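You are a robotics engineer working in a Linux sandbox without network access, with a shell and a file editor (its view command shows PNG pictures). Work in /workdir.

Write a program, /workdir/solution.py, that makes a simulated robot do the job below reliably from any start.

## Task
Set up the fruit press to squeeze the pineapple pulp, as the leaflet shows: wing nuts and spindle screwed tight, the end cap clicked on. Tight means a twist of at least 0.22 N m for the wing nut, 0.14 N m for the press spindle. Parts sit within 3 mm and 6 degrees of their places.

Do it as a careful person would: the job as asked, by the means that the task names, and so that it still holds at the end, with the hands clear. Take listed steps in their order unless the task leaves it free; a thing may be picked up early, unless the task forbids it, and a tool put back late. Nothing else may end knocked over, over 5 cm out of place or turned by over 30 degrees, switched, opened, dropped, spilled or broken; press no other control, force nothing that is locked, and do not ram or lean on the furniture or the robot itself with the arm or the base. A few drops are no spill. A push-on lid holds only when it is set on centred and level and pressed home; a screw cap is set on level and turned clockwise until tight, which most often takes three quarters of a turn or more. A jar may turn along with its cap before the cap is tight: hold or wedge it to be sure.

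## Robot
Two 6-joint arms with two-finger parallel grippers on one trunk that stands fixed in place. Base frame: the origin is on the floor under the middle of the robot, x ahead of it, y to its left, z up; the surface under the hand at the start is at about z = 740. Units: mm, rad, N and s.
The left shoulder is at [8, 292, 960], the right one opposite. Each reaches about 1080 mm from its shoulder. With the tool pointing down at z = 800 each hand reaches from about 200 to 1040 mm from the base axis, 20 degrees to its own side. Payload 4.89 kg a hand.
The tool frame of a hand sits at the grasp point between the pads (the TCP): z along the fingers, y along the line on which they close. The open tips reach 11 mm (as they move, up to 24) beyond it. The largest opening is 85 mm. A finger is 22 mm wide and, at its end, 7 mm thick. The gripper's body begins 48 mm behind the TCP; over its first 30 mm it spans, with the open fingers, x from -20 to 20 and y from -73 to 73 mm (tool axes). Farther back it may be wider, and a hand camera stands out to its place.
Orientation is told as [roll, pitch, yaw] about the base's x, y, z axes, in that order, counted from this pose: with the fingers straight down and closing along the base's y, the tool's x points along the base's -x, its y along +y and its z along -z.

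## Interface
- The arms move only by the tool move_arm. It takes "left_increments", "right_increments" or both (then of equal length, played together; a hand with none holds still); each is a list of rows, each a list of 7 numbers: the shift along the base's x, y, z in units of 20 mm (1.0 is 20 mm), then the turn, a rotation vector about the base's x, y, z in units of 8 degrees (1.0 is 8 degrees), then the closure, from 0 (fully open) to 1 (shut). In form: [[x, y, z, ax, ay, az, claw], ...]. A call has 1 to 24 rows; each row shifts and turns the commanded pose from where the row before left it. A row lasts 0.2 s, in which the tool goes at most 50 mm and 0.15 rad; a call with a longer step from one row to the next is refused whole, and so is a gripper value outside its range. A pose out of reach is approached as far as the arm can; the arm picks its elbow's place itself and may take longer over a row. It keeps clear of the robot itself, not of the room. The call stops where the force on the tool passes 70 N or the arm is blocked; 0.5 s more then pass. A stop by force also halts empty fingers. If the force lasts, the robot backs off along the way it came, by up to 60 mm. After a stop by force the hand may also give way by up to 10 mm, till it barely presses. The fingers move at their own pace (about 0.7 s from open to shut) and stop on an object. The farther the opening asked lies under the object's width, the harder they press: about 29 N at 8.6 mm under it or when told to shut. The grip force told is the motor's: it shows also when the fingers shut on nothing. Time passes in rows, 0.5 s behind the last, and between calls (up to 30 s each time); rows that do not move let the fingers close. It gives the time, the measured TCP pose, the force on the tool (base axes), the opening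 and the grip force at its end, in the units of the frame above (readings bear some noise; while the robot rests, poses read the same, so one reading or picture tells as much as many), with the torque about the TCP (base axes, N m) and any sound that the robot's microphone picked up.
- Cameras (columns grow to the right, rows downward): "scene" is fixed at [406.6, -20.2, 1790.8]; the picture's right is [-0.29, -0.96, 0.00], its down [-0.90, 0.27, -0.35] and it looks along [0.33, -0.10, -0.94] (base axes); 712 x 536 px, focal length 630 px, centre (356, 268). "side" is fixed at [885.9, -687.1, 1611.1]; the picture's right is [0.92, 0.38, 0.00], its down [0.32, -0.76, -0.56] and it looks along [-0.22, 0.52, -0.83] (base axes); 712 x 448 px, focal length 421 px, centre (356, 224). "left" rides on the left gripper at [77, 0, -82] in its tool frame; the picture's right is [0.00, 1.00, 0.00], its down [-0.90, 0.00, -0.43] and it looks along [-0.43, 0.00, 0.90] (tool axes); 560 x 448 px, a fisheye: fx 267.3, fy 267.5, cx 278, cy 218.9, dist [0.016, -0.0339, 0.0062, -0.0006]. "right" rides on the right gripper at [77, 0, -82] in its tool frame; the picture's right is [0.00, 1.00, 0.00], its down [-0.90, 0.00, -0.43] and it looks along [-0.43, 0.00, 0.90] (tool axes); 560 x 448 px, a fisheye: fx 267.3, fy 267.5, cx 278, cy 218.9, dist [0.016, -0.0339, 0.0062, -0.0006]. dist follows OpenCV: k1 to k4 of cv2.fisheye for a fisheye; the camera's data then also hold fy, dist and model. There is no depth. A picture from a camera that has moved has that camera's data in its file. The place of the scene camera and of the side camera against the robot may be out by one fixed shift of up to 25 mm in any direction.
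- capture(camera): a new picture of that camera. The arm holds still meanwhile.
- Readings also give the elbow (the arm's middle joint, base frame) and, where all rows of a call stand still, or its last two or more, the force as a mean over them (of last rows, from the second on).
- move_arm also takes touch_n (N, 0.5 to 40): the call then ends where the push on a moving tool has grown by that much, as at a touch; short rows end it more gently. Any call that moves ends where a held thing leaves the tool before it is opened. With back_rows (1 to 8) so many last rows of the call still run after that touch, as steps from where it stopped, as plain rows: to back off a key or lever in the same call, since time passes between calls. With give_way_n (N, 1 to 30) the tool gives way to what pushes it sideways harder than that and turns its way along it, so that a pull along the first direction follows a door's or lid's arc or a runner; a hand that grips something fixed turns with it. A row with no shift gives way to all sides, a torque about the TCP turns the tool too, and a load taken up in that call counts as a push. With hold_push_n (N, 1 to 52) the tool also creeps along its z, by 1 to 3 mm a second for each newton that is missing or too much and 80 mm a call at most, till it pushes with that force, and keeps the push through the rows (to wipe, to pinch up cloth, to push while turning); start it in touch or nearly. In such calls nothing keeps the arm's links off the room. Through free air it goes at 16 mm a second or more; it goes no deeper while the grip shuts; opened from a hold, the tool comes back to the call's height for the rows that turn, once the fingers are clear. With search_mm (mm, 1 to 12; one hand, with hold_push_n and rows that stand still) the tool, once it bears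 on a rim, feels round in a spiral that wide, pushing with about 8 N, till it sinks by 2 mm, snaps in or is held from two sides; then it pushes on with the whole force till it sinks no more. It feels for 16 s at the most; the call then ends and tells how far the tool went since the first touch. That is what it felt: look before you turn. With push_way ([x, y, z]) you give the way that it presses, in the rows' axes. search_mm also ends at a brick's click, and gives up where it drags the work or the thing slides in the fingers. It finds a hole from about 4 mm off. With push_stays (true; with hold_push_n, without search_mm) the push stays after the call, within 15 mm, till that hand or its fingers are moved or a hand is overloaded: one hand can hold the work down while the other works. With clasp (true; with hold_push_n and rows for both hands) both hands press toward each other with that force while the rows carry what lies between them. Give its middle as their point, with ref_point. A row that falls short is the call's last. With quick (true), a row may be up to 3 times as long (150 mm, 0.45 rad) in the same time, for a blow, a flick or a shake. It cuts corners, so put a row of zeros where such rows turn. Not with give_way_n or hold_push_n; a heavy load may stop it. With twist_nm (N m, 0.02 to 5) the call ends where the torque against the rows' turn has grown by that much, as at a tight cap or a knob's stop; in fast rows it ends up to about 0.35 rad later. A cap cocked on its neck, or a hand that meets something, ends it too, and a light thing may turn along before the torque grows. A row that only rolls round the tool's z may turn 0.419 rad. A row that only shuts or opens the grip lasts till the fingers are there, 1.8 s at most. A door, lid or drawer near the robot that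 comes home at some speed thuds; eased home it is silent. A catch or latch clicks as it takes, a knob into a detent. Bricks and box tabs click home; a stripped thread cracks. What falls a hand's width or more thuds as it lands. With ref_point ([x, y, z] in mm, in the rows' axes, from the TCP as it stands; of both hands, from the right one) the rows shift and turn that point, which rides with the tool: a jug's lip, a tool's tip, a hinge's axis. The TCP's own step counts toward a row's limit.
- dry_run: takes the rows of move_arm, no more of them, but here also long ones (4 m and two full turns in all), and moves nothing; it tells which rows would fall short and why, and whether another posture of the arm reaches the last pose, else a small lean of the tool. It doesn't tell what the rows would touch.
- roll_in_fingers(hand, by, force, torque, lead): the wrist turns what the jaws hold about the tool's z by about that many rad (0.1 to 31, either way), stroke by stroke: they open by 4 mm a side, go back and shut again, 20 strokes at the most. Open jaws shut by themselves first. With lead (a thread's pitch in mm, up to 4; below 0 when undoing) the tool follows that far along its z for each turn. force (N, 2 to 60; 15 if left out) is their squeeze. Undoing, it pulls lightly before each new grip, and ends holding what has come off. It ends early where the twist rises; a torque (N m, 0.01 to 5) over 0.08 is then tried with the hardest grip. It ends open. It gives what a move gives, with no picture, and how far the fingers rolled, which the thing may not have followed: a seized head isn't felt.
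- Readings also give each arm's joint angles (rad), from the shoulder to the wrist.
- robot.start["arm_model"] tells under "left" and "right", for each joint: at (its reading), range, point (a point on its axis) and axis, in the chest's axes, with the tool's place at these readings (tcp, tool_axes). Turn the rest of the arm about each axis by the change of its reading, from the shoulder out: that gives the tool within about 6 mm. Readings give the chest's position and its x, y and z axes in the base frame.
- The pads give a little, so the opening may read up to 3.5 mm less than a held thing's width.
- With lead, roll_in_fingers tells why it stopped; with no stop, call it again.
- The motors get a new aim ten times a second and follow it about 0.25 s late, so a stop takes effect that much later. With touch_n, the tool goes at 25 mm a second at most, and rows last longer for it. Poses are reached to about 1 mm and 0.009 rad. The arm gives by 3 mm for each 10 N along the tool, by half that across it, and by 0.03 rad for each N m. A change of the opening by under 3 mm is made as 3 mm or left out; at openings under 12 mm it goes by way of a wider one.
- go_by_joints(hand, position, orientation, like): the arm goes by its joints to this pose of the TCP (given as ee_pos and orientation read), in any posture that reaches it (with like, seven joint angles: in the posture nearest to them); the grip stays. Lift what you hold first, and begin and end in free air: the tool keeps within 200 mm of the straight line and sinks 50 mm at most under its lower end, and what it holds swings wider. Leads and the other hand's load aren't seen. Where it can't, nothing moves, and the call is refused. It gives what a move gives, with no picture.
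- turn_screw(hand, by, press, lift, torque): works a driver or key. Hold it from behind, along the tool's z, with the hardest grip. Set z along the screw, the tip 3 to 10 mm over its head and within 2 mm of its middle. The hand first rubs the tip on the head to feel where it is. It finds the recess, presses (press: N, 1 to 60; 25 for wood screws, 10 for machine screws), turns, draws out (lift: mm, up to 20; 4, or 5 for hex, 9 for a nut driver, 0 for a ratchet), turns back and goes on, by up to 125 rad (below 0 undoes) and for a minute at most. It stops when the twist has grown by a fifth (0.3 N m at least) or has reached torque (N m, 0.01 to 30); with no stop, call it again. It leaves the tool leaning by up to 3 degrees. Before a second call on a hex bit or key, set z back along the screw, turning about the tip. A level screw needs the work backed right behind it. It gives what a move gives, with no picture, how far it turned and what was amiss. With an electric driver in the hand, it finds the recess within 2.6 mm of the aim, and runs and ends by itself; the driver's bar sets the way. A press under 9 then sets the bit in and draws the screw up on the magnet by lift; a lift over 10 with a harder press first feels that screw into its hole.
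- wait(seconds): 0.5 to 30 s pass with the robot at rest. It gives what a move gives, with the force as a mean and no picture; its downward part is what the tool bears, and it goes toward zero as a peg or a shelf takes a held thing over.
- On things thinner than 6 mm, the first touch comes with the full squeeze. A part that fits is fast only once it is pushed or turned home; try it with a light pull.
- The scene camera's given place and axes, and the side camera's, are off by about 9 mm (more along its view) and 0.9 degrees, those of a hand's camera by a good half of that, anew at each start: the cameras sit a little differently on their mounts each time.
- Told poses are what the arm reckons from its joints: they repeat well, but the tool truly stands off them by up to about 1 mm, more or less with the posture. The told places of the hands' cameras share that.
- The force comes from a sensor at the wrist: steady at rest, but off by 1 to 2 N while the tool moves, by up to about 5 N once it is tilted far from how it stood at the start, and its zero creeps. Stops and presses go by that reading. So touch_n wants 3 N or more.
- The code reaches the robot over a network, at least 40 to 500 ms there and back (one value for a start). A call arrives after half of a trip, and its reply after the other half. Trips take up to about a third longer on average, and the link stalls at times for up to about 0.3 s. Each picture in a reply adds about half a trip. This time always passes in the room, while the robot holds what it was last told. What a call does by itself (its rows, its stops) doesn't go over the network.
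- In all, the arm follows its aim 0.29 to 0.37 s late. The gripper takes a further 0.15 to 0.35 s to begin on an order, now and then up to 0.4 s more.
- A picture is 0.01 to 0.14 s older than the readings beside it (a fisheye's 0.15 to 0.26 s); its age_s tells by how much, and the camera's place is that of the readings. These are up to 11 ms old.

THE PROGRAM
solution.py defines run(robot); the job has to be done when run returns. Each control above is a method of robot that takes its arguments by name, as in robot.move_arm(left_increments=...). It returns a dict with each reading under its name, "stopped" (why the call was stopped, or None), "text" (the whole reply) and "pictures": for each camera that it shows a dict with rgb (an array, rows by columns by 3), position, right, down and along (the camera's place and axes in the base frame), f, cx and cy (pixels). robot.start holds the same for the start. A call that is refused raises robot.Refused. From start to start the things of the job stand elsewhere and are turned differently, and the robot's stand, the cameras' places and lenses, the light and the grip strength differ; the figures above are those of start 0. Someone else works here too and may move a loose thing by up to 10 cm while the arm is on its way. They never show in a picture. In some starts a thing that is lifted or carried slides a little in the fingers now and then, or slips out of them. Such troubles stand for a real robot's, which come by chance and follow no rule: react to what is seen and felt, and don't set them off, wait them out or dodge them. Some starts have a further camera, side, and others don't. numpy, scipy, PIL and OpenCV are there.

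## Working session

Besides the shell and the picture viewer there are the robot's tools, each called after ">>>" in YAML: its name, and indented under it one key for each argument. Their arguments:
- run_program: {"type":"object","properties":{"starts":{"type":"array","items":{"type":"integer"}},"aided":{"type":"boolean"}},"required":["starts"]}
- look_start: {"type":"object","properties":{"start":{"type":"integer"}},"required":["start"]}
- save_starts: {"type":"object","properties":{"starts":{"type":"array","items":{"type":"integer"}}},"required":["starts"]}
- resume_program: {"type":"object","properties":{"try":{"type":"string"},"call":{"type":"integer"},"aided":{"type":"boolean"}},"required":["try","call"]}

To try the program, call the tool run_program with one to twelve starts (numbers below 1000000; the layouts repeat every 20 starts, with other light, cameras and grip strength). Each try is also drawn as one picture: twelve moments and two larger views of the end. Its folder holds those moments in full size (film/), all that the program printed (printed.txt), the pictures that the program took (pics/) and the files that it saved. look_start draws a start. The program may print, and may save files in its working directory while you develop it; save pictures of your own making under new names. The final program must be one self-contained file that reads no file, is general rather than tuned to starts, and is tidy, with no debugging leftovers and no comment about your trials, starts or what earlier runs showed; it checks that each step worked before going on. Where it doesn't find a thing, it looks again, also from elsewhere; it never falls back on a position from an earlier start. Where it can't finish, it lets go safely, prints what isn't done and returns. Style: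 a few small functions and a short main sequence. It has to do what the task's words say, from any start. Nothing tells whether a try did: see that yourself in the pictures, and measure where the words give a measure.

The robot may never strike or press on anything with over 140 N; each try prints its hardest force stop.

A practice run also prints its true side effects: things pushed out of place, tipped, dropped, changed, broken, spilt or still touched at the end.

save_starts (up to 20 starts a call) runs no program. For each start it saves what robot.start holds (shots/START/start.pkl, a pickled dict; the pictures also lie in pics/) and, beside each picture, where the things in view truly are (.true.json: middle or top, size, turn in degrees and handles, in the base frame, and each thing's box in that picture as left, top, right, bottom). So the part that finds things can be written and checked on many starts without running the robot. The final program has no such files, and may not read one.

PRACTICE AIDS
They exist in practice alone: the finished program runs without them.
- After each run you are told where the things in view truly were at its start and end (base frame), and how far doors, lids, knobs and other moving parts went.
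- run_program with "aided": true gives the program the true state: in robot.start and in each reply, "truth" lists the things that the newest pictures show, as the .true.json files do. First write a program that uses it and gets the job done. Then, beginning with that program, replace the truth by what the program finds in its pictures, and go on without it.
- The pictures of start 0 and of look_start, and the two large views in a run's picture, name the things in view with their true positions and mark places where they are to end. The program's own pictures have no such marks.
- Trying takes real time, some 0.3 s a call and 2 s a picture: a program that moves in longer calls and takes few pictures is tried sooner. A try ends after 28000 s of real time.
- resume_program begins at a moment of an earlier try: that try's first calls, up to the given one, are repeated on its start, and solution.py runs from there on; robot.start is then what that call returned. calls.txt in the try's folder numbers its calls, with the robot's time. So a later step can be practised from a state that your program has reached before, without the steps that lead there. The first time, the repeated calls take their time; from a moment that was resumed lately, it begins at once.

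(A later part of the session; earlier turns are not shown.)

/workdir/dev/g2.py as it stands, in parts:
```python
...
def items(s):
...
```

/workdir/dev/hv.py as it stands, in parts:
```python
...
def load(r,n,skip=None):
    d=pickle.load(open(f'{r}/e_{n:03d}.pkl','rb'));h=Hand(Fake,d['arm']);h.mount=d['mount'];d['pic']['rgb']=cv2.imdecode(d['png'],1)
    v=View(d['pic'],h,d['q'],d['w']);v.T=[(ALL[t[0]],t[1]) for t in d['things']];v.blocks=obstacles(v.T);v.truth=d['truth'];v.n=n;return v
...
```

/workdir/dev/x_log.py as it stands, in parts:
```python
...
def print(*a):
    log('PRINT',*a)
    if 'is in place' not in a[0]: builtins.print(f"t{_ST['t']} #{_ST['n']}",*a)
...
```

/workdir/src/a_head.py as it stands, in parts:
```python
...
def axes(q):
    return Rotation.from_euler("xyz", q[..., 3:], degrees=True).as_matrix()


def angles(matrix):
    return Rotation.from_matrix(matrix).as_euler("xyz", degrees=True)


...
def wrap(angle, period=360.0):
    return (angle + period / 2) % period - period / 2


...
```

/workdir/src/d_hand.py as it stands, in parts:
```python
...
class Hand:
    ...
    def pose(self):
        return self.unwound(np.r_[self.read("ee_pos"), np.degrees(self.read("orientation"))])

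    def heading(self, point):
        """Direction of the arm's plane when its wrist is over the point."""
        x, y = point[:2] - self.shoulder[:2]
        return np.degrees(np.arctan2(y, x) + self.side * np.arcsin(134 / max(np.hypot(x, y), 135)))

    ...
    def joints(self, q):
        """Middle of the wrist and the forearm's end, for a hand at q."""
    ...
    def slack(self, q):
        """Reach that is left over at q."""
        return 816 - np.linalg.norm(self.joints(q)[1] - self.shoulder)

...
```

```bash
cd /workdir; ls dev; ls runs 2>/dev/null | head -30; ls
```

```text
acc.py
c1.py
c2.py
c3.py
cam0.py
data.py
dd.py
dl.py
e1.py
e2.py
e3.py
e4.py
e5.py
e6.py
e7.py
ed.py
f1.py
f2.py
f3.py
f4.py
f5.py
fit0.py
fix0.pkl
g1.py
g2.py
geo.py
h1.py
hd.py
hv.py
ih.py
ihs.py
l2.py
layouts.py
lib0.py
lib1.py
m.sh
mont.py
mounts.pkl
mounts_best.pkl
mounts_joint.pkl
p1.py
rc.py
rcs.py
rcv.py
s.sh
sl.py
sol.py
solution_016.py
sp.py
src_013
src_015
src_016b
t1.py
t2.py
tb.py
tb2.py
tq.py
v1.py
v2.py
v3.py
v4.py
v5.pkl
v5.py
v6.py
x_collect.py
x_drop.py
x_log.py
x_truth.py
z1.py
002_start0
003_start0
004_start0
005_start0
006_start0
007_start0
008_start0
009_start0
009_start1
009_start2
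009_start3
010_start0
010_start1
010_start2
010_start3
010_start4
010_start5
010_start6
010_start7
011_start10
011_start11
011_start12
011_start13
011_start14
011_start15
011_start16
011_start17
011_start18
011_start19
011_start8
build.sh
dev
log.txt
pics
runs
shots
solution.py
src
start0
```

```bash
cd /workdir && cat dev/v6.py dev/sp.py dev/sol.py; cat dev/rc.py dev/rcs.py
```

```text
from data import *
import sys,time
from multiprocessing import Pool
M=pickle.load(open('mounts_best.pkl','rb'))
_r=refine
import sol
def one(s):
    cv2.setNumThreads(1)
    D=data(s);H=hands();o=f'{s:2d}';t0=time.time()
    for n,h in H.items(): h.mount=M[s][n]
    ds=[d for d in D if d['tag'] in('survey','calib')];V=views(ds,H,lambda d:1);T=alltruth(ds)
    for part,tp in[(GLASS,GLASS),(PAN,PAN),(SAUCER,PULP),(SLEEVE,SLEEVE),(PISTON,PISTON),(BAR,BAR),(BOARD,BOARD),(BLOCK,SPINDLE),(WHEEL,WHEEL)]:
        got=[]
        def rf(*a): r=_r(*a);got.append(r);return r
        sol.refine=rf
        x=locate(V,part,pose(690,-50,TABLE),(350,620),least=0);q=[q for p,q in T if p is tp]
        if not q: q=[q for p,q in alltruth(D) if p is tp]
        ok=lambda x:apart(x,q[0])<8 and abs(wrap(x[5]-q[0][5],part.period or 1))<8
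        o+=f' {part.name[:3]} '+('' if ok(x) else 'XXX')+f"{max([s for x,s in got if ok(x)],default=0):.2f}/{max([s for x,s in got if not ok(x)],default=0):.2f}".replace('0.','.')
    return o+f' {time.time()-t0:.0f}s'
if __name__=='__main__':
    for o in Pool(2).imap(one,range(20)): print(o,flush=True)
from hv import *
def cases(run='017'):
    """first seek after each SPOILED: part, truth, high views, close views near the truth"""
    for r in sorted(glob.glob(f'/workdir/runs/{run}_start*')):
        caps=[];cur=None
        for l in open(r+'/log.txt'):
            if m:=re.match(r'#(\d+) capture (left|right)',l): caps.append(int(m[1]))
            if m:=re.match(r'SPOILED (.*?) +(TRUE.*)?$',l.strip()+' '): cur=dict(r=r,part=m[1].strip(),high=None,close=[],id=r[-2:]+m[1][:4])
            if cur and (m:=re.match(r'   candidates .* spread (140|22) ',l)):
                if m[1]=='140' and cur['high']: yield cur;cur=None
                elif m[1]=='140': cur['high']=caps[-3:]
                else: cur['close'].append(caps[-3:])
            if cur and l.startswith(('RESULT','==')):
                if cur['high']: yield cur
                cur=None
def prep(c):
    P=PARTS[c['part']];H=[load(c['r'],n) for n in c['high']];d=pickle.load(open(f"{c['r']}/e_{c['high'][0]:03d}.pkl",'rb'))
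    near=next(t[1] for t in d['things'] if t[3] and t[0]==P.name);T=[(ALL[t[0]],t[1]) for t in d['things'] if t[1] is not near]
    tr=[t for v in H for t in v.truth if t['name']==TN[P.name]];tr=min(tr,key=lambda t:apart(np.array(t['centre']),near),default=None)
    C=[[load(c['r'],n) for n in ns] for ns in c['close']];at=np.array(tr['centre']) if tr else near
    C=min(C,key=lambda V:apart(sum(v.q for v in V)/3,at))
    return P,near,T,tr,H,C
if __name__=='__main__':
    ims=[]
    for c in cases():
        if c['part'] not in sys.argv[1:]: continue
        P,near,T,tr,H,C=prep(c);at=np.array(tr['centre']) if tr else np.r_[(sum(v.q for v in C)/3)[:2],750];r=P.span+5
        E=np.c_[at+corners((-r,r),(-r,r),(0,))*.8,np.tile([1,0,0,0,0,0,0],(4,1))]
        ims.append(np.vstack([draw(v,E,170,dots=False,label=f"{c['id']} {tr and tr['tilt']}") for v in C]))
    cv2.imwrite('/tmp/m.png',np.hstack(ims))
import glob
exec(''.join(open(f).read() for f in sorted(glob.glob('/workdir/src/[a-z]_*.py'))))
NAMES={'press frame':FRAME,'juice glass':GLASS,'juice pan':PAN,'perforated sleeve':SLEEVE,'pineapple pulp bundle':PULP,'wooden piston':PISTON,'crossbar':BAR,'thick washer':WASHER,'hand wheel':WHEEL,'wing nut':NUT,'press spindle':SPINDLE,'end cap':CAP,'parts board':BOARD}
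def from_truth(T):
    out=[]
    for t in T:
        if t['name'] not in NAMES: continue
        p=NAMES[t['name']];q=pose(*t['centre'][:2],t['foot_top_z'][0],yaw=t['yaw'])
        if p is FRAME: q=compose(q,pose(y=33))
        if p is PAN: q=compose(q,pose(y=16))
        out.append((p,q))
    return out
class Fake: start={}
from dd import *
import sys,time
from multiprocessing import Pool
def cands(V,P,near,spread,T):
    fl=sorted({TABLE}|{q[2]+z for p,q in T for z in p.floors if apart(q,near)<p.size+spread+10})
    for v in V:
        for p,q in T: v.discount(moved(np.vstack(p.outline),q))
    up=[(*s,'u') for z in fl for s in sightings(V,P,pose(*near[:2],z),spread)]
    return up+[(*s,'t') for s in sightings_askew(V,P,near,spread,fl)]
def one(d):
    cv2.setNumThreads(1);t0=time.time();P=PARTS[d['part']];near=pose(*d['at'][:2],TABLE);c=np.array(d['true']['centre'])
    if apart(c,near)>135: near=pose(*(c[:2]+(60,-50)),TABLE)
    V=dviews(d,'around');A=cands(V,P,near,140,d['T']);V=V+dviews(d,'close')
    C=cands(V,P,pose(*c[:2]+(5,-4),TABLE),22,d['T']) if V else []
    return dict(f=d['f'],part=d['part'],true=d['true'],A=A,C=C,t=time.time()-t0)
if __name__=='__main__':
    R=list(Pool(2).imap(one,drops(cond=lambda d:(d['true']['tilt']>8 or d['part'] in('wing nut','cap') and int(d['f'][9:-9])<4) and d['true']['tilt'] not in(173,180,125,127))));pickle.dump(R,open('/tmp/rc.pkl','wb'));print(len(R),sum(r['t'] for r in R))
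from sol import *
import pickle,sys
PARTS={p.name:p for p in NAMES.values()}
R=pickle.load(open('/tmp/rc.pkl','rb'));pen=float(sys.argv[1]) if len(sys.argv)>1 else .1
for r in sorted(R,key=lambda r:(r['part'],r['true']['tilt'])):
    P=PARTS[r['part']];c=np.array(r['true']['centre']);T=r['true']['tilt']
    if P is PAN: c=compose(pose(*c,yaw=r['true']['yaw']),pose(y=16))[:3]
    mid=lambda q:compose(q,P.middle)
    at=lambda s:apart(mid(s[1]),c)<max(8,P.size/4)
    good=lambda s:at(s) and min(abs(tilt(s[1])-T),abs(180-tilt(s[1])-T) if P in(PULP,SLEEVE,WASHER) else 99)<9 and abs(mid(s[1])[2]-c[2])<3.5
    key=lambda s:-(s[0]-pen*(s[3]=='t'))
    A=sorted(r['A'],key=key);U=[]
    for s in A:
        if all(apart(mid(s[1]),mid(u[1]))>20 for u in U): U.append(s)
    k=[i for i,s in enumerate(U) if apart(mid(s[1]),c)<20]
    f=lambda s:f'{s[3]}{tilt(s[1]):.0f} {s[0]:.2f}/{s[2]:.2f}' if s else '-'
    C=sorted(r['C'],key=key);bg=next((s for s in C if good(s)),None);bb=next((s for s in C if not good(s)),None)
    ok=C and good(C[0])
    if T<6 and k[:1]==[0] and ok and C[0][3]=='u' and len(sys.argv)<3: continue
    print(f"{r['f'][9:-4]:8s}{P.name[:6]:7s}t{T:<4d}z{r['true']['foot_top_z'][0]-740:<3.0f} rank {k[0] if k else '-'} {f(U[k[0]]) if k else '-'} | close {'ok ' if ok else 'BAD'} good {f(bg)} bad {f(bb)}".replace('0.','.'))
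```

```bash
cd /workdir/dev && export OMP_NUM_THREADS=1 && (python3 v6.py > /tmp/v6.txt 2>&1 &) ; cat layouts.py | head -30; python3 - <<'E'
import json,glob
for s in range(20):
    f=glob.glob(f'/workdir/shots/{s}/*.true.json')+glob.glob(f'/workdir/shots/{s}/pics/*.true.json')
    T={}
    for x in f:
        d=json.load(open(x))
        for t in (d if isinstance(d,list) else d.get('things',[])): T[t['name']]=t
    if s==0: print(list(T))
    l=[t for n,t in T.items() if 'leaf' in n]
    print(s,[(t['centre'],t['yaw'],t.get('size')) for t in l],'maxx',max((t['centre'][0],n) for n,t in T.items() if 'leaf' not in n))
E
```

```text
import json,glob,pickle,numpy as np
def truth(s):
    T={}
    for f in glob.glob(f'/workdir/shots/{s}/pics/*.true.json'):
        for t in json.load(open(f))['things']: T[(t['name'],tuple(t['centre']))]=t
    return list(T.values())
def slack(p,z,side):
    d=np.hypot(p[0]-60,p[1]-420*side); return np.hypot(np.sqrt(816**2-(z+242-960)**2)+100,134)-d
if __name__=='__main__':
  for s in range(20):
    T={t['name']:t for t in truth(s)};f=T['press frame'];a=np.radians(f['yaw']);ex=np.array([np.cos(a),np.sin(a)]);ey=np.array([-ex[1],ex[0]])
    c=np.array(f['centre'][:2])+34*ey
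    o=f'{s:2d} axis {c.round()} '
    for side in(-1,1): o+=' | '+'RL'[side>0]+' '+' '.join(f'{v:5.0f}' for v in[slack(c,1047,side),slack(c+90*ex,1003,side),slack(c-90*ex,1003,side),slack(c-105*ey,840,side)])
    o+=' | Lpick '+' '.join(f"{slack(T[n]['centre'],z,1):5.0f}" for n,z in[('crossbar',790),('wing nut',790),('end cap',790),('press spindle',880),('hand wheel',790),('juice pan',790),('perforated sleeve',820)])
    o+=' | Rpick '+' '.join(f"{slack(T[n]['centre'],z,-1):5.0f}" for n,z in[('press spindle',880),('hand wheel',790)])
    print(o)
['press frame', 'juice glass', 'juice pan', 'perforated sleeve', 'pineapple pulp bundle', 'wooden piston', 'crossbar', 'thick washer', 'hand wheel', 'wing nut', 'press spindle', 'end cap', 'parts board', 'small saucer']
0 [] maxx (939.0, 'juice pan')
1 [] maxx (812.0, 'juice pan')
2 [] maxx (895.0, 'perforated sleeve')
3 [] maxx (756.0, 'perforated sleeve')
4 [([928.0, -298.0, 873.0], -78.0, [420.0, 193.0, 265.0])] maxx (806.0, 'juice pan')
5 [] maxx (841.0, 'press spindle')
6 [] maxx (733.0, 'press frame')
7 [] maxx (771.0, 'perforated sleeve')
8 [] maxx (840.0, 'press spindle')
9 [] maxx (903.0, 'hand wheel')
10 [([892.0, -331.0, 873.0], -88.0, [420.0, 193.0, 265.0])] maxx (784.0, 'juice pan')
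11 [] maxx (867.0, 'juice pan')
12 [] maxx (809.0, 'juice pan')
13 [] maxx (802.0, 'perforated sleeve')
14 [] maxx (887.0, 'press spindle')
15 [] maxx (852.0, 'perforated sleeve')
16 [] maxx (918.0, 'perforated sleeve')
17 [] maxx (859.0, 'perforated sleeve')
18 [] maxx (913.0, 'press spindle')
19 [] maxx (929.0, 'perforated sleeve')
```

View /workdir/start0/pics/000_scene.png

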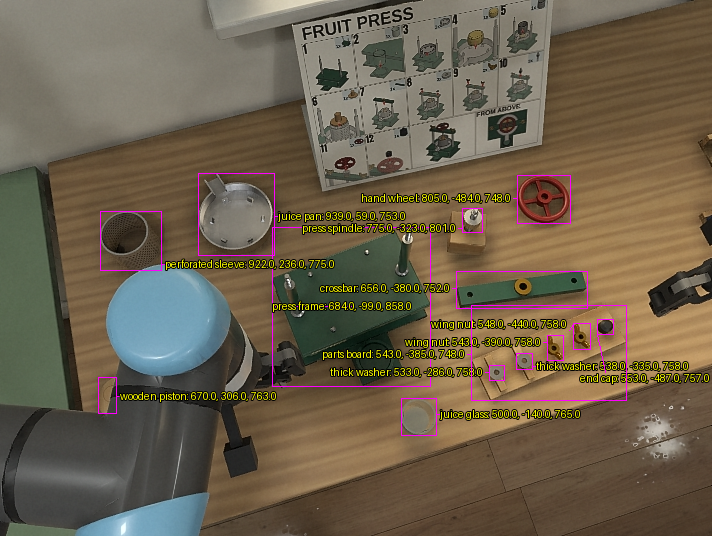

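```bash
cd /workdir && ls runs | tail -30 | tr '\n' ' '; ls runs/017_start35 | grep -v '^[eho]_' ; cat dev/s.sh dev/m.sh; grep -h 'RESULT' runs/017_start*/log.txt | cut -c1-200
```

```text
014_start6 014_start7 014_start8 014_start9 015_start0 015_start1 015_start10 015_start13 015_start17 015_start3 015_start5 015_start7 016_start20 016_start21 016_start22 016_start23 016_start24 016_start25 016_start26 016_start27 016_start28 016_start29 016_start30 016_start31 017_start32 017_start33 017_start35 017_start37 017_start40 017_start43 calls.txt
film
film.png
log.txt
pics
printed.txt
solution.py
#!/bin/sh
# compact log: s.sh RUN [from-line-pattern]
grep -v -E '^#[0-9]+ (t|capture)|in 1[0-9] spread|^   lower ' runs/$1/log.txt | sed -e 's/ in 1 spread / /' -e 's/ shares / /' -e 's/   locate/ L/' -e 's/ top[0-9.]* tilt/ t/' -e 's/ 740.0//g' -e 's/-0\.0\b/0/g' -e 's/\b0\.0\b/0/g'
#!/bin/sh
# compact move log: m.sh RUN 'pattern' N [occurrence]
awk -v p="$2" -v n="$3" -v k="${4:-1}" '$0~p{c++; if(c==k) on=n} on>0{print; on--}' runs/$1/log.txt | sed -e 's/stopped in row \([0-9]*\) ([a-z]* hand): the \([a-z]*\).*/STOP\1 \2/' -e 's/-0\.0\b/0/g' -e 's/\b0\.0\b/0/g' -e 's/ t[0-9.]* [LR] / /' -e 's/ d\[0 0 0\]//' -e 's/ a\[0 0 0\]//' -e 's/ -> //' | cut -c1-200
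RESULT glass  tilt86 None ['the glass is not to be seen']
RESULT pulp 0 tilt0 ok tilt0 []
RESULT sleeve  tilt90 okilt180 []
RESULT washer  tilt27 ok tilt0 []
RESULT wing nut 0 tilt0 ok tilt0 []
RESULT spindle 0 tilt0 ok tilt0 []
RESULT wheel  tilt15 ok tilt0 ['the wheel has slipped out of the fingers']
RESULT cap  tilt86 oktilt86 []
RESULT glass  tilt87 ok tilt0 []
RESULT pulp 0 tilt0 ok tilt0 []
RESULT sleeve  tilt90 okilt180 []
RESULT crossbar 0 tilt6 ok tilt0 []
RESULT washer  tilt31 ok tilt0 []
RESULT spindle  tilt82 ok tilt0 []
RESULT wheel  tilt13 ok tilt0 []
RESULT cap  ok []
RESULT glass  tilt86 None ['the right hand did not arrive (stopped in row 24 (right hand', 'the right hand did not arrive (stopped in row 24 (right hand', 'the glass is not to be seen']
RESULT pulp 0 tilt0 ok tilt0 []
RESULT sleeve  tilt90 None ['the left hand did not arrive (out of reach)', 'the sleeve has slipped out of the fingers', 'the left hand did not arrive (out of reach)']
RESULT crossbar  tilt33 None ['the crossbar cannot be reached as it lies']
RESULT washer  tilt28 oktilt27 ['the fingers missed the washer']
RESULT wing nut 0 tilt0 ok tilt0 []
RESULT spindle 0 tilt0 ok tilt0 ['the spindle is not where it was']
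RESULT wheel  tilt25 ok tilt0 []
RESULT cap tilt180 okilt180 []
RESULT glass  tilt86 None ['the glass is not to be seen']
RESULT pulp  tilt23 ok tilt0 []
RESULT sleeve  tilt90 None ['the sleeve is not to be seen']
RESULT crossbar 0 tilt6 ok tilt0 ['the crossbar has slipped out of the fingers']
RESULT washer  tilt27 None ['the right hand did not arrive (out of reach)', 'the right hand did not arrive (out of reach)', 'the right hand did not arrive (out of reach)']
RESULT wing nut 0 tilt0 ok tilt0 []
RESULT spindle 0 tilt0 ok tilt0 []
RESULT wheel  tilt16 ok tilt0 []
RESULT cap  ok []
RESULT glass 0 tilt0 ok tilt0 []
RESULT pulp 0 tilt0 ok tilt0 []
RESULT sleeve  tilt90 ok tilt0 []
RESULT crossbar  tilt32 None ['the crossbar cannot be reached as it lies']
RESULT washer  tilt24 ok tilt0 []
RESULT wing nut 0 tilt0 ok tilt0 []
RESULT wheel  tilt41 ok tilt0 []
RESULT cap  ok []
RESULT pulp 0 tilt0 ok tilt0 []
RESULT sleeve  tilt90 ok []
RESULT crossbar  ok []
RESULT washer  ok []
RESULT wheel  ok []
RESULT cap  ok []
```

```bash
cd /workdir && for s in 35 37; do grep -n -B3 'WHY.*out of reach' runs/017_start$s/log.txt | cut -c1-420 | head -14; echo; done; grep -h '^== ' runs/017_start37/log.txt | grep washer
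```

```text
334-SPOILED sleeve  TRUE[876.0 421.0 726.0 -18.0] top834.0 tilt90
335-#280 t1018.0 L 24r d[6.7 20.8 83.6] a[0.6 36.7 -148.8] -> [854.2 449.5 959.5][-0.2 -59.4 73.7] F[0.5 -2.3 -1.1] M[0.24 0.02 0.22] w85.1 g0.2 stops so far: 2, the hardest at 70 N
336-#281 t1019.9 L 6r d[1.3 4.2 0.0] a[9.8 -0.0 -29.8] -> [855.7 453.6 960.1][13.1 -67.2 32.2] F[1.6 -2.6 -0.8] M[0.13 -0.03 0.44] w85.1 g0.1 stops so far: 2, the hardest at 70 N
337:WHY the left hand did not arrive (out of reach)
--
401-#337 t1252.9 R 2r d[0.0 0.0 0.0] a[0.0 0.0 0.0] -> [430.1 -479.8 1078.9][0.1 0.2 0.0] F[0.7 0.4 -0.9] M[-0.08 0.13 0.01] w85.1 g0.1 stops so far: 2, the hardest at 70 N
402-#338 t1253.8 R 1r d[0.0 0.0 0.0] a[0.0 0.0 0.0] -> [430.1 -479.8 1078.9][0.1 0.2 0.0] F[0.1 0.8 -1.6] M[-0.13 0.05 0.01] w85.1 g0.0 stops so far: 2, the hardest at 70 N
403-#339 t1255.5 L 23r d[-37.8 -69.8 0.6] a[-2.1 -14.9 -166.5] -> [860.3 424.8 1037.3][-7.0 15.9 21.4] F[0.4 1.2 -1.0] M[-0.14 0.08 0.06] w85.1 g0.0 stops so far: 2, the hardest at 70 N
404:WHY the left hand did not arrive (out of reach)

541-== washer at [474 -311 753 66 72 -112]: right grasp[-13.7 3.7 20.2 0.0 38.0 165.0] yaw 138
542-#455 t1703.4 R 24r d[-35.2 -21.9 1.0] a[31.9 -19.6 -117.1] -> [455.2 -311.9 933.6][-2.5 -44.4 3.4] F[-2.6 1.0 -2.2] M[-0.12 -0.51 -0.12] w38.4 g0.1
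543-#456 t1704.4 R 6r d[0.0 0.0 -106.0] a[0.0 0.0 0.0] -> [455.6 -312.1 914.2][-2.5 -44.4 3.4] F[-2.4 1.4 -2.0] M[-0.15 -0.47 -0.15] w38.4 g0.0
544:WHY the right hand did not arrive (out of reach)
--
548-#460 t1711.8 R 1r d[0.0 0.0 0.0] a[0.0 0.0 0.0] -> [455.1 -312.1 1040.4][-2.5 -44.4 3.3] F[-2.7 0.9 -2.6] M[-0.10 -0.56 -0.12] w84.7 g0.1
549-== washer at [474 -311 753 66 72 -112]: right grasp[-3.2 18.2 18.6 0.0 48.0 100.0] yaw -149
550-#461 t1716.7 R 21r d[1.8 -16.1 -218.3] a[63.7 13.6 -8.2] -> [457.4 -328.8 924.8][64.6 -11.9 -36.1] F[-3.8 -1.5 -0.8] M[0.17 -0.34 -0.21] w38.4 g0.1
551:WHY the right hand did not arrive (out of reach)
--
555-#465 t1723.1 R 1r d[0.0 0.0 0.0] a[0.0 0.0 0.0] -> [457.3 -328.3 1040.1][64.6 -11.8 -36.1] F[-3.4 -1.4 -1.5] M[0.22 -0.38 -0.22] w85.3 g0.1
556-== washer at [474 -311 753 66 72 -112]: right grasp[-3.2 18.2 18.6 0.0 48.0 100.0] yaw -149
557-#466 t1725.6 R 8r d[-0.4 0.1 -218.0] a[0.0 0.0 0.0] -> [457.4 -328.4 925.1][64.6 -11.8 -35.8] F[-3.6 -1.1 -0.8] M[0.15 -0.33 -0.24] w38.4 g0.0
558:WHY the right hand did not arrive (out of reach)

== washer at [511 -277 756 0 0 -87]: right grasp[0.0 0.0 23.1 0.0 0.0 80.0] yaw -74
== washer at [474 -311 753 66 72 -112]: right grasp[-13.7 3.7 20.2 0.0 38.0 165.0] yaw 138
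== washer at [474 -311 753 66 72 -112]: right grasp[-3.2 18.2 18.6 0.0 48.0 100.0] yaw -149
== washer at [474 -311 753 66 72 -112]: right grasp[-3.2 18.2 18.6 0.0 48.0 100.0] yaw -149
```

```bash
cd /workdir && cat dev/hv.py dev/hd.py; python3 - <<'E'
import pickle
d=pickle.load(open('/workdir/shots/0/start.pkl','rb'))
import pprint
pprint.pprint(d['arm_model']['right'],width=200)
E
```

```text
from hd import *
import re,sys,collections,sol
from multiprocessing import Pool
ALL=dict(PARTS,saucer=SAUCER,block=BLOCK)
def load(r,n,skip=None):
    d=pickle.load(open(f'{r}/e_{n:03d}.pkl','rb'));h=Hand(Fake,d['arm']);h.mount=d['mount'];d['pic']['rgb']=cv2.imdecode(d['png'],1)
    v=View(d['pic'],h,d['q'],d['w']);v.T=[(ALL[t[0]],t[1]) for t in d['things']];v.blocks=obstacles(v.T);v.truth=d['truth'];v.n=n;return v
def one(r):
    cv2.setNumThreads(1);caps=[];out=[]
    for l in open(r+'/log.txt'):
        if m:=re.match(r'#(\d+) capture (left|right)',l): caps.append(int(m[1]))
        if m:=re.match(r'   locate (.*) in (\d) spread (8|10) shares \[(.*?)\] \[(.*?)\] moved\[(.*?)\]',l):
            P=PARTS[m[1]]
            if P is FRAME: continue
            V=[load(r,n) for n in caps[-int(m[2]):]];x,y,z,yaw=map(float,m[5].split());mv=list(map(float,m[6].split()))
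            near=pose(x-mv[0],y-mv[1],z,yaw=yaw-mv[2]);_,q,s=max(sightings(V,P,near,int(m[3]),6 if m[3]=='8' else 8),key=lambda s:s[0])
            out.append((P.name,m[3],max(map(float,m[4].split())),s,apart(q,pose(x,y)),r[-2:],caps[-1]))
    return out
if __name__=='__main__':
    R=sum(Pool(2).map(one,sorted(glob.glob(f'/workdir/runs/{sys.argv[1]}_start*'))),[]);D=collections.defaultdict(list)
    for r in R: D[r[1],r[0]].append(r)
    for k,v in sorted(D.items()):
        a=np.array([r[2:5] for r in v]);w=min(v,key=lambda r:r[3]);print(f'{k[0]:2s} {k[1]:9s} n{len(v)} old med {np.median(a[:,0]):.2f} min {a[:,0].min():.2f} | new med {np.median(a[:,1]):.2f} min {a[:,1].min():.2f} ({w[5]}#{w[6]}) shift max {a[:,2].max():.1f}')
from data import *
PARTS={p.name:p for p in NAMES.values()}
TN={p.name:n for n,p in NAMES.items()}
class H: pass
def held(run,names=None):
    out=[]
    for f in sorted(glob.glob(f'/workdir/runs/{run}/h_*.pkl')):
        d=pickle.load(open(f,'rb'));d['f']=f
        if names and d['part'] not in names: continue
        d['pic']['rgb']=cv2.imdecode(d['png'],1);h=Hand(Fake,d['arm']);h.mount=d['mount'];d['hand']=h;d['P']=PARTS[d['part']]
        d['v']=View(d['pic'],h,d['q'],d['w']);d['at']=compose(d['q'],d['hold'])
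        T=[(q,t) for t in d['truth'] for p,q in from_truth([t]) if p is d['P']]
        d['true'],d['T']=min(T,key=lambda x:apart(x[0],d['at'])) if T else (None,None)
        out.append(d)
    return out
{'at': [-0.36024, -0.1405, 0.0, 1.83591, 1.69541, 1.57062, -0.36006],
 'axis': [[0.0, 0.0, 1.0], [0.3524, 0.9358, 0.0], [0.0, 0.0, 0.0], [0.3524, 0.9358, 0.0], [-0.3524, -0.9358, 0.0], [-0.9358, 0.3524, 0.0001], [0.0, 0.0003, -1.0]],
 'point': [[60.0, -420.0, 0.0], [108.6, -290.9, 0.0], [108.6, -290.9, 0.0], [6.8, -392.5, 420.8], [370.8, -529.6, 372.1], [415.5, -410.7, 372.1], [509.1, -445.9, 272.1]],
 'range': [[-2.96706, 2.96706], [-1.65806, 1.95477], [0.0, 0.0], [0.03491, 2.86234], [-1.15192, 4.76475], [-2.96706, 2.96706], [-3.05433, 3.05433]],
 'slides': [False, False, False, False, False, False, False],
 'tcp': [509.1, -445.9, 130.0],
 'tool_axes': [[-1.0, 0.0001, 0.0], [0.0001, 1.0, 0.0003], [0.0, 0.0003, -1.0]]}
```

```bash
cd /workdir/dev && cat > k1.py <<'E'
from sol import *
import pickle
d=pickle.load(open('/workdir/shots/0/start.pkl','rb'))
def fk(side,j):
    m=d['arm_model'][side];p=np.array(m['tcp'],float);R=np.array(m['tool_axes'],float).T
    for i in range(6,-1,-1):
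        if i==2: continue
        r=Rotation.from_rotvec(np.array(m['axis'][i])*(j[i]-m['at'][i])).as_matrix();p=r@(p-m['point'][i])+m['point'][i];R=r@R
    return np.r_[p+(0,0,960),angles(R@np.diag([-1,1,-1]))]
def twist(h,q):
    wrist,fore=h.joints(q);turn=np.radians(h.heading(wrist));across=np.array([-np.sin(turn),np.cos(turn),0])
    x,y=(across@axes(q))[:2];return np.degrees(np.arctan2(x,y))
if __name__=='__main__':
  for side in('left','right'):
    h=Hand(Fake,side);r=np.random.default_rng(0)
    for _ in range(6):
        j=np.array(d['arm_model'][side]['at'])+r.normal(0,1,7)*(.3,.3,0,.3,.6,.6,1.5);q=fk(side,j)
        print(side,q.round(),'j7',np.degrees(j[6]).round(1),'twist',twist(h,q).round(1),'old',wrap(q[5]-h.heading(q)).round(1))
  h=Hand(Fake,'left')
  for q in(pose(855.7,453.6,960.1,13.1,-67.2,32.2),pose(854.2,449.5,959.5,-.2,-59.4,73.7),pose(860.3,424.8,1037.3,-7,15.9,21.4)): print(twist(h,q),h.slack(q))
  h=Hand(Fake,'right')
  for q in(pose(455.6,-312.1,914.2,-2.5,-44.4,3.4),pose(457.4,-328.8,924.8,64.6,-11.9,-36.1)): print(twist(h,q),h.slack(q))
E
python3 k1.py; sed -n 318,350p ../runs/017_start35/log.txt | cut -c1-150; sed -n 392,400p ../runs/017_start35/log.txt | cut -c1-150
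```

```text
left [ 478.  142. 1075.    5.  -21.  107.] j7 134.2 twist 134.2 old 125.2
left [ 219. -181. 1492.  -80.  -21.  -38.] j7 3.3 twist 3.4 old 25.0
left [ 642.  420. 1345.   29.  -38.   11.] j7 11.1 twist 11.1 old -2.6
left [ 238. -102. 1088.  -15.  -21. -100.] j7 -57.1 twist -57.1 old -42.5
left [ 621.  219. 1077.   18.   -8.   24.] j7 40.6 twist 40.6 old 30.9
left [ 450. -130. 1280.    5.   61.  107.] j7 152.2 twist 152.2 old 149.9
right [ 404. -449. 1077.  -18.  -12. -106.] j7 91.4 twist -91.4 old -78.4
right [ 427.  -75. 1467.   70.  -63.   10.] j7 -39.4 twist 39.4 old -18.3
right [ 370. -710. 1319.  -46.  -11.  -16.] j7 -31.7 twist 31.7 old 45.2
right [ 387. -165. 1064.   -4.  -25.  103.] j7 -99.8 twist 99.8 old 84.2
right [ 469. -577. 1096.  -18.    6.  -26.] j7 -2.2 twist 2.2 old 12.4
right [ 566. -241. 1257.   50.   42.  -83.] j7 109.5 twist -109.5 old -88.0
15.826695842728679 226.5486329610884
64.48522826806906 160.8339261809342
8.35383612991673 -0.644361432743267
7.211939909898333 664.4706710260591
25.5380406662639 662.9893163052793
   locate sleeve in 1 spread 8 shares [0.80 0.81] [852.2 412.8 740.0 0.0] moved[-0.5 0.1 0.0]  TRUE[852.0 413.0 740.0 17.0] top810.0 tilt0
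#266 t997.2 L 2r d[-1.0 -0.2 -24.6] a[0.0 0.3 0.1] -> [852.1 412.8 832.5][-0.1 0.2 14.9] F[1.0 1.0 -0.8] M[-0.14 0.15 0.03] w85.1 g0.0 stops so far: 2
#267 t999.5 L 8r d[0.1 0.0 -33.4] a[0.2 -0.1 0.1] touch_n=6 -> [852.2 412.8 799.2][-0.1 0.2 14.9] F[0.8 0.3 -0.9] M[-0.04 0.10 0.05] w85.1 g0.0 stops 
#268 t1000.8 L 1r d[0.0 0.0 0.0] a[0.0 0.0 0.0] -> [852.2 412.8 799.5][-0.1 0.2 14.9] F[1.0 0.6 -0.6] M[-0.04 0.13 0.05] w79.9 g37.0 stops so far: 2, 
#269 capture left
   hold sleeve share 0.67 stay 0.68 [0.2 0.0 -59.5 0.0 0.0 -15.0]  at[852.3 412.7 740.0 -0.2 0.1 -0.1]  TRUE[852.0 413.0 740.0 17.0] top810.0 tilt0
#270 t1002.9 L 4r d[0.0 0.0 44.6] a[0.2 -0.1 0.1] -> [852.1 412.6 843.3][0.3 -0.3 15.0] F[0.6 0.5 -2.8] M[-0.06 0.07 0.02] w79.9 g36.6 stops so far: 2
#271 t1007.2 L 18r d[2.5 37.4 -1.3] a[40.1 -40.7 59.4] -> [854.3 449.3 842.3][0.1 -58.9 73.5] F[0.8 -2.3 -1.6] M[0.13 0.08 0.27] w79.9 g36.3 stops so 
#272 t1008.9 L 11r d[0.3 0.7 -39.3] a[1.0 -0.4 1.0] touch_n=4 -> [854.3 449.5 830.1][0.0 -58.9 73.5] F[0.7 -2.5 -1.5] M[0.15 0.06 0.27] w79.9 g37.2 st
#273 t1010.2 L 1r d[0.0 0.0 0.0] a[0.0 0.0 0.0] -> [854.3 449.6 829.9][-0.2 -59.4 73.8] F[1.0 -2.3 -0.3] M[0.13 0.10 0.30] w85.1 g0.1 stops so far: 2,
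#274 t1012.1 L 6r d[0.0 0.0 60.0] a[0.0 0.0 0.0] -> [854.3 449.2 889.6][-0.2 -59.4 73.8] F[0.8 -2.6 -0.7] M[0.22 0.05 0.27] w85.1 g0.0 stops so far: 2
#275 t1014.0 L 14r d[0.0 0.0 150.4] a[0.0 0.0 0.0] -> [854.3 449.5 956.6][-0.2 -59.4 73.7] F[0.6 -2.2 -0.9] M[0.21 0.04 0.25] w85.1 g0.1 stops so far:
#276 t1014.9 L 1r d[0.0 0.0 0.0] a[0.0 0.0 0.0] -> [854.3 449.4 956.4][-0.2 -59.4 73.8] F[0.7 -2.4 -0.8] M[0.22 0.06 0.26] w85.1 g0.0 stops so far: 2,
#277 t1016.0 R 2r d[0.0 0.0 0.0] a[0.0 0.0 0.0] -> [430.1 -479.8 1078.9][0.1 0.2 0.0] F[0.4 1.4 -0.6] M[-0.23 0.07 0.01] w85.1 g0.0 stops so far: 2, t
#278 t1016.9 R 1r d[0.0 0.0 0.0] a[0.0 0.0 0.0] -> [430.1 -479.8 1078.9][0.1 0.2 0.0] F[0.2 0.7 -1.3] M[-0.12 0.05 0.01] w85.1 g0.1 stops so far: 2, t
#279 capture left
SPOILED sleeve  TRUE[876.0 421.0 726.0 -18.0] top834.0 tilt90
#280 t1018.0 L 24r d[6.7 20.8 83.6] a[0.6 36.7 -148.8] -> [854.2 449.5 959.5][-0.2 -59.4 73.7] F[0.5 -2.3 -1.1] M[0.24 0.02 0.22] w85.1 g0.2 stops so 
#281 t1019.9 L 6r d[1.3 4.2 0.0] a[9.8 -0.0 -29.8] -> [855.7 453.6 960.1][13.1 -67.2 32.2] F[1.6 -2.6 -0.8] M[0.13 -0.03 0.44] w85.1 g0.1 stops so far
WHY the left hand did not arrive (out of reach)
#282 t1022.6 L 10r d[0.0 0.0 79.9] a[0.0 0.0 0.0] -> [855.5 453.7 1039.5][13.1 -67.2 32.3] F[1.2 -2.5 -1.7] M[0.21 -0.13 0.39] w85.1 g0.0 stops so far
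#283 t1023.5 L 1r d[0.0 0.0 0.0] a[0.0 0.0 0.0] -> [855.5 453.7 1039.4][13.1 -67.2 32.3] F[1.4 -2.8 -1.6] M[0.22 -0.11 0.45] w85.1 g0.1 stops so far: 
#284 t1024.6 R 2r d[0.0 0.0 0.0] a[0.0 0.0 0.0] -> [430.1 -479.8 1078.9][0.1 0.2 0.0] F[0.1 0.9 -1.1] M[-0.16 0.03 0.01] w85.1 g0.1 stops so far: 2, t
#285 t1025.5 R 1r d[0.0 0.0 0.0] a[0.0 0.0 0.0] -> [430.1 -479.8 1078.9][0.1 0.2 0.0] F[0.0 1.3 -1.5] M[-0.21 0.02 0.02] w85.1 g0.0 stops so far: 2, t
#286 t1030.6 L 22r d[6.8 20.6 0.6] a[25.3 48.1 -144.1] -> [861.4 473.1 1039.4][0.1 0.1 -105.0] F[0.7 0.7 -0.7] M[-0.09 0.10 0.04] w85.1 g0.0 stops so 
#287 capture left
#288 t1035.0 L 18r d[31.5 31.8 0.6] a[-0.1 -0.0 120.1] -> [893.5 505.3 1039.3][-0.2 -0.2 14.9] F[0.5 0.3 -0.7] M[-0.05 0.07 0.04] w85.1 g0.1 stops so 
#289 capture left
#290 t1039.5 L 18r d[-42.4 10.8 0.7] a[-0.1 0.2 120.1] -> [851.8 517.1 1040.0][-0.2 0.0 135.0] F[1.0 0.3 -1.2] M[-0.03 0.14 0.03] w85.1 g0.1 stops so 
#291 capture left
   candidates sleeve spread 140 18s 0.88/0.57[897 488 781]t90 0.75/0.42[880 488 785]t93 0.67/0.40[869 486 787]t97 0.65/0.39[875 418 791]t72  TRUE[876.
#292 t1062.0 L 24r d[35.4 -22.8 0.0] a[0.1 0.1 -186.7] -> [887.7 495.2 1039.7][0.1 0.0 -51.6] F[0.9 0.7 -1.3] M[-0.10 0.13 0.04] w85.1 g0.1 stops so f
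#293 t1065.2 L 13r d[10.3 -6.6 -124.2] a[0.0 -0.0 -54.5] -> [898.5 488.5 914.7][0.0 0.0 -106.1] F[1.1 0.2 -1.2] M[-0.02 0.16 0.04] w85.1 g0.1 stops so
#330 t1241.3 L 8r d[4.0 -1.4 -33.2] a[-0.3 0.3 0.1] touch_n=6 -> [882.9 443.7 780.3][-10.4 41.7 64.6] F[0.7 1.3 -1.4] M[-0.19 0.00 -0.03] w85.1 g0.1 s
#331 t1242.7 L 1r d[0.0 0.0 0.0] a[0.0 0.0 0.0] -> [882.9 443.8 780.6][-10.4 41.7 64.6] F[0.5 1.8 -0.9] M[-0.15 0.02 -0.05] w79.2 g37.1 stops so far: 
#332 capture left
   hold sleeve share 0.29 stay 0.29 [-43.4 0.0 -40.3 -38.1 -31.7 -123.8]  at[864.3 387.6 779.9 -90.3 -52.8 -18.2]  TRUE[875.0 421.0 725.0 -18.0] top83
#333 t1244.7 L 4r d[-6.0 1.8 43.7] a[0.4 -0.2 0.1] -> [876.5 445.6 823.6][-10.4 40.9 64.6] F[0.8 1.4 -3.1] M[-0.22 0.01 -0.05] w79.2 g36.7 stops so fa
#334 t1246.2 L 20r d[-25.1 -33.0 3.6] a[62.1 -60.3 -48.9] -> [871.1 438.8 854.1][-8.2 20.4 52.7] F[1.0 1.4 -1.3] M[-0.20 0.10 -0.02] w68.4 g0.2 stops 
WHY the sleeve has slipped out of the fingers
#335 t1250.5 L 18r d[0.0 0.0 185.9] a[0.0 0.0 0.0] -> [871.0 438.5 1039.3][-8.2 20.2 52.8] F[1.0 0.6 -1.3] M[-0.10 0.10 -0.03] w68.4 g0.0 stops so far
#336 t1251.8 L 1r d[0.0 0.0 0.0] a[0.0 0.0 0.0] -> [871.0 438.5 1039.4][-8.2 20.2 52.8] F[1.3 0.9 -1.6] M[-0.16 0.15 -0.04] w85.1 g0.1 stops so far: 2
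```

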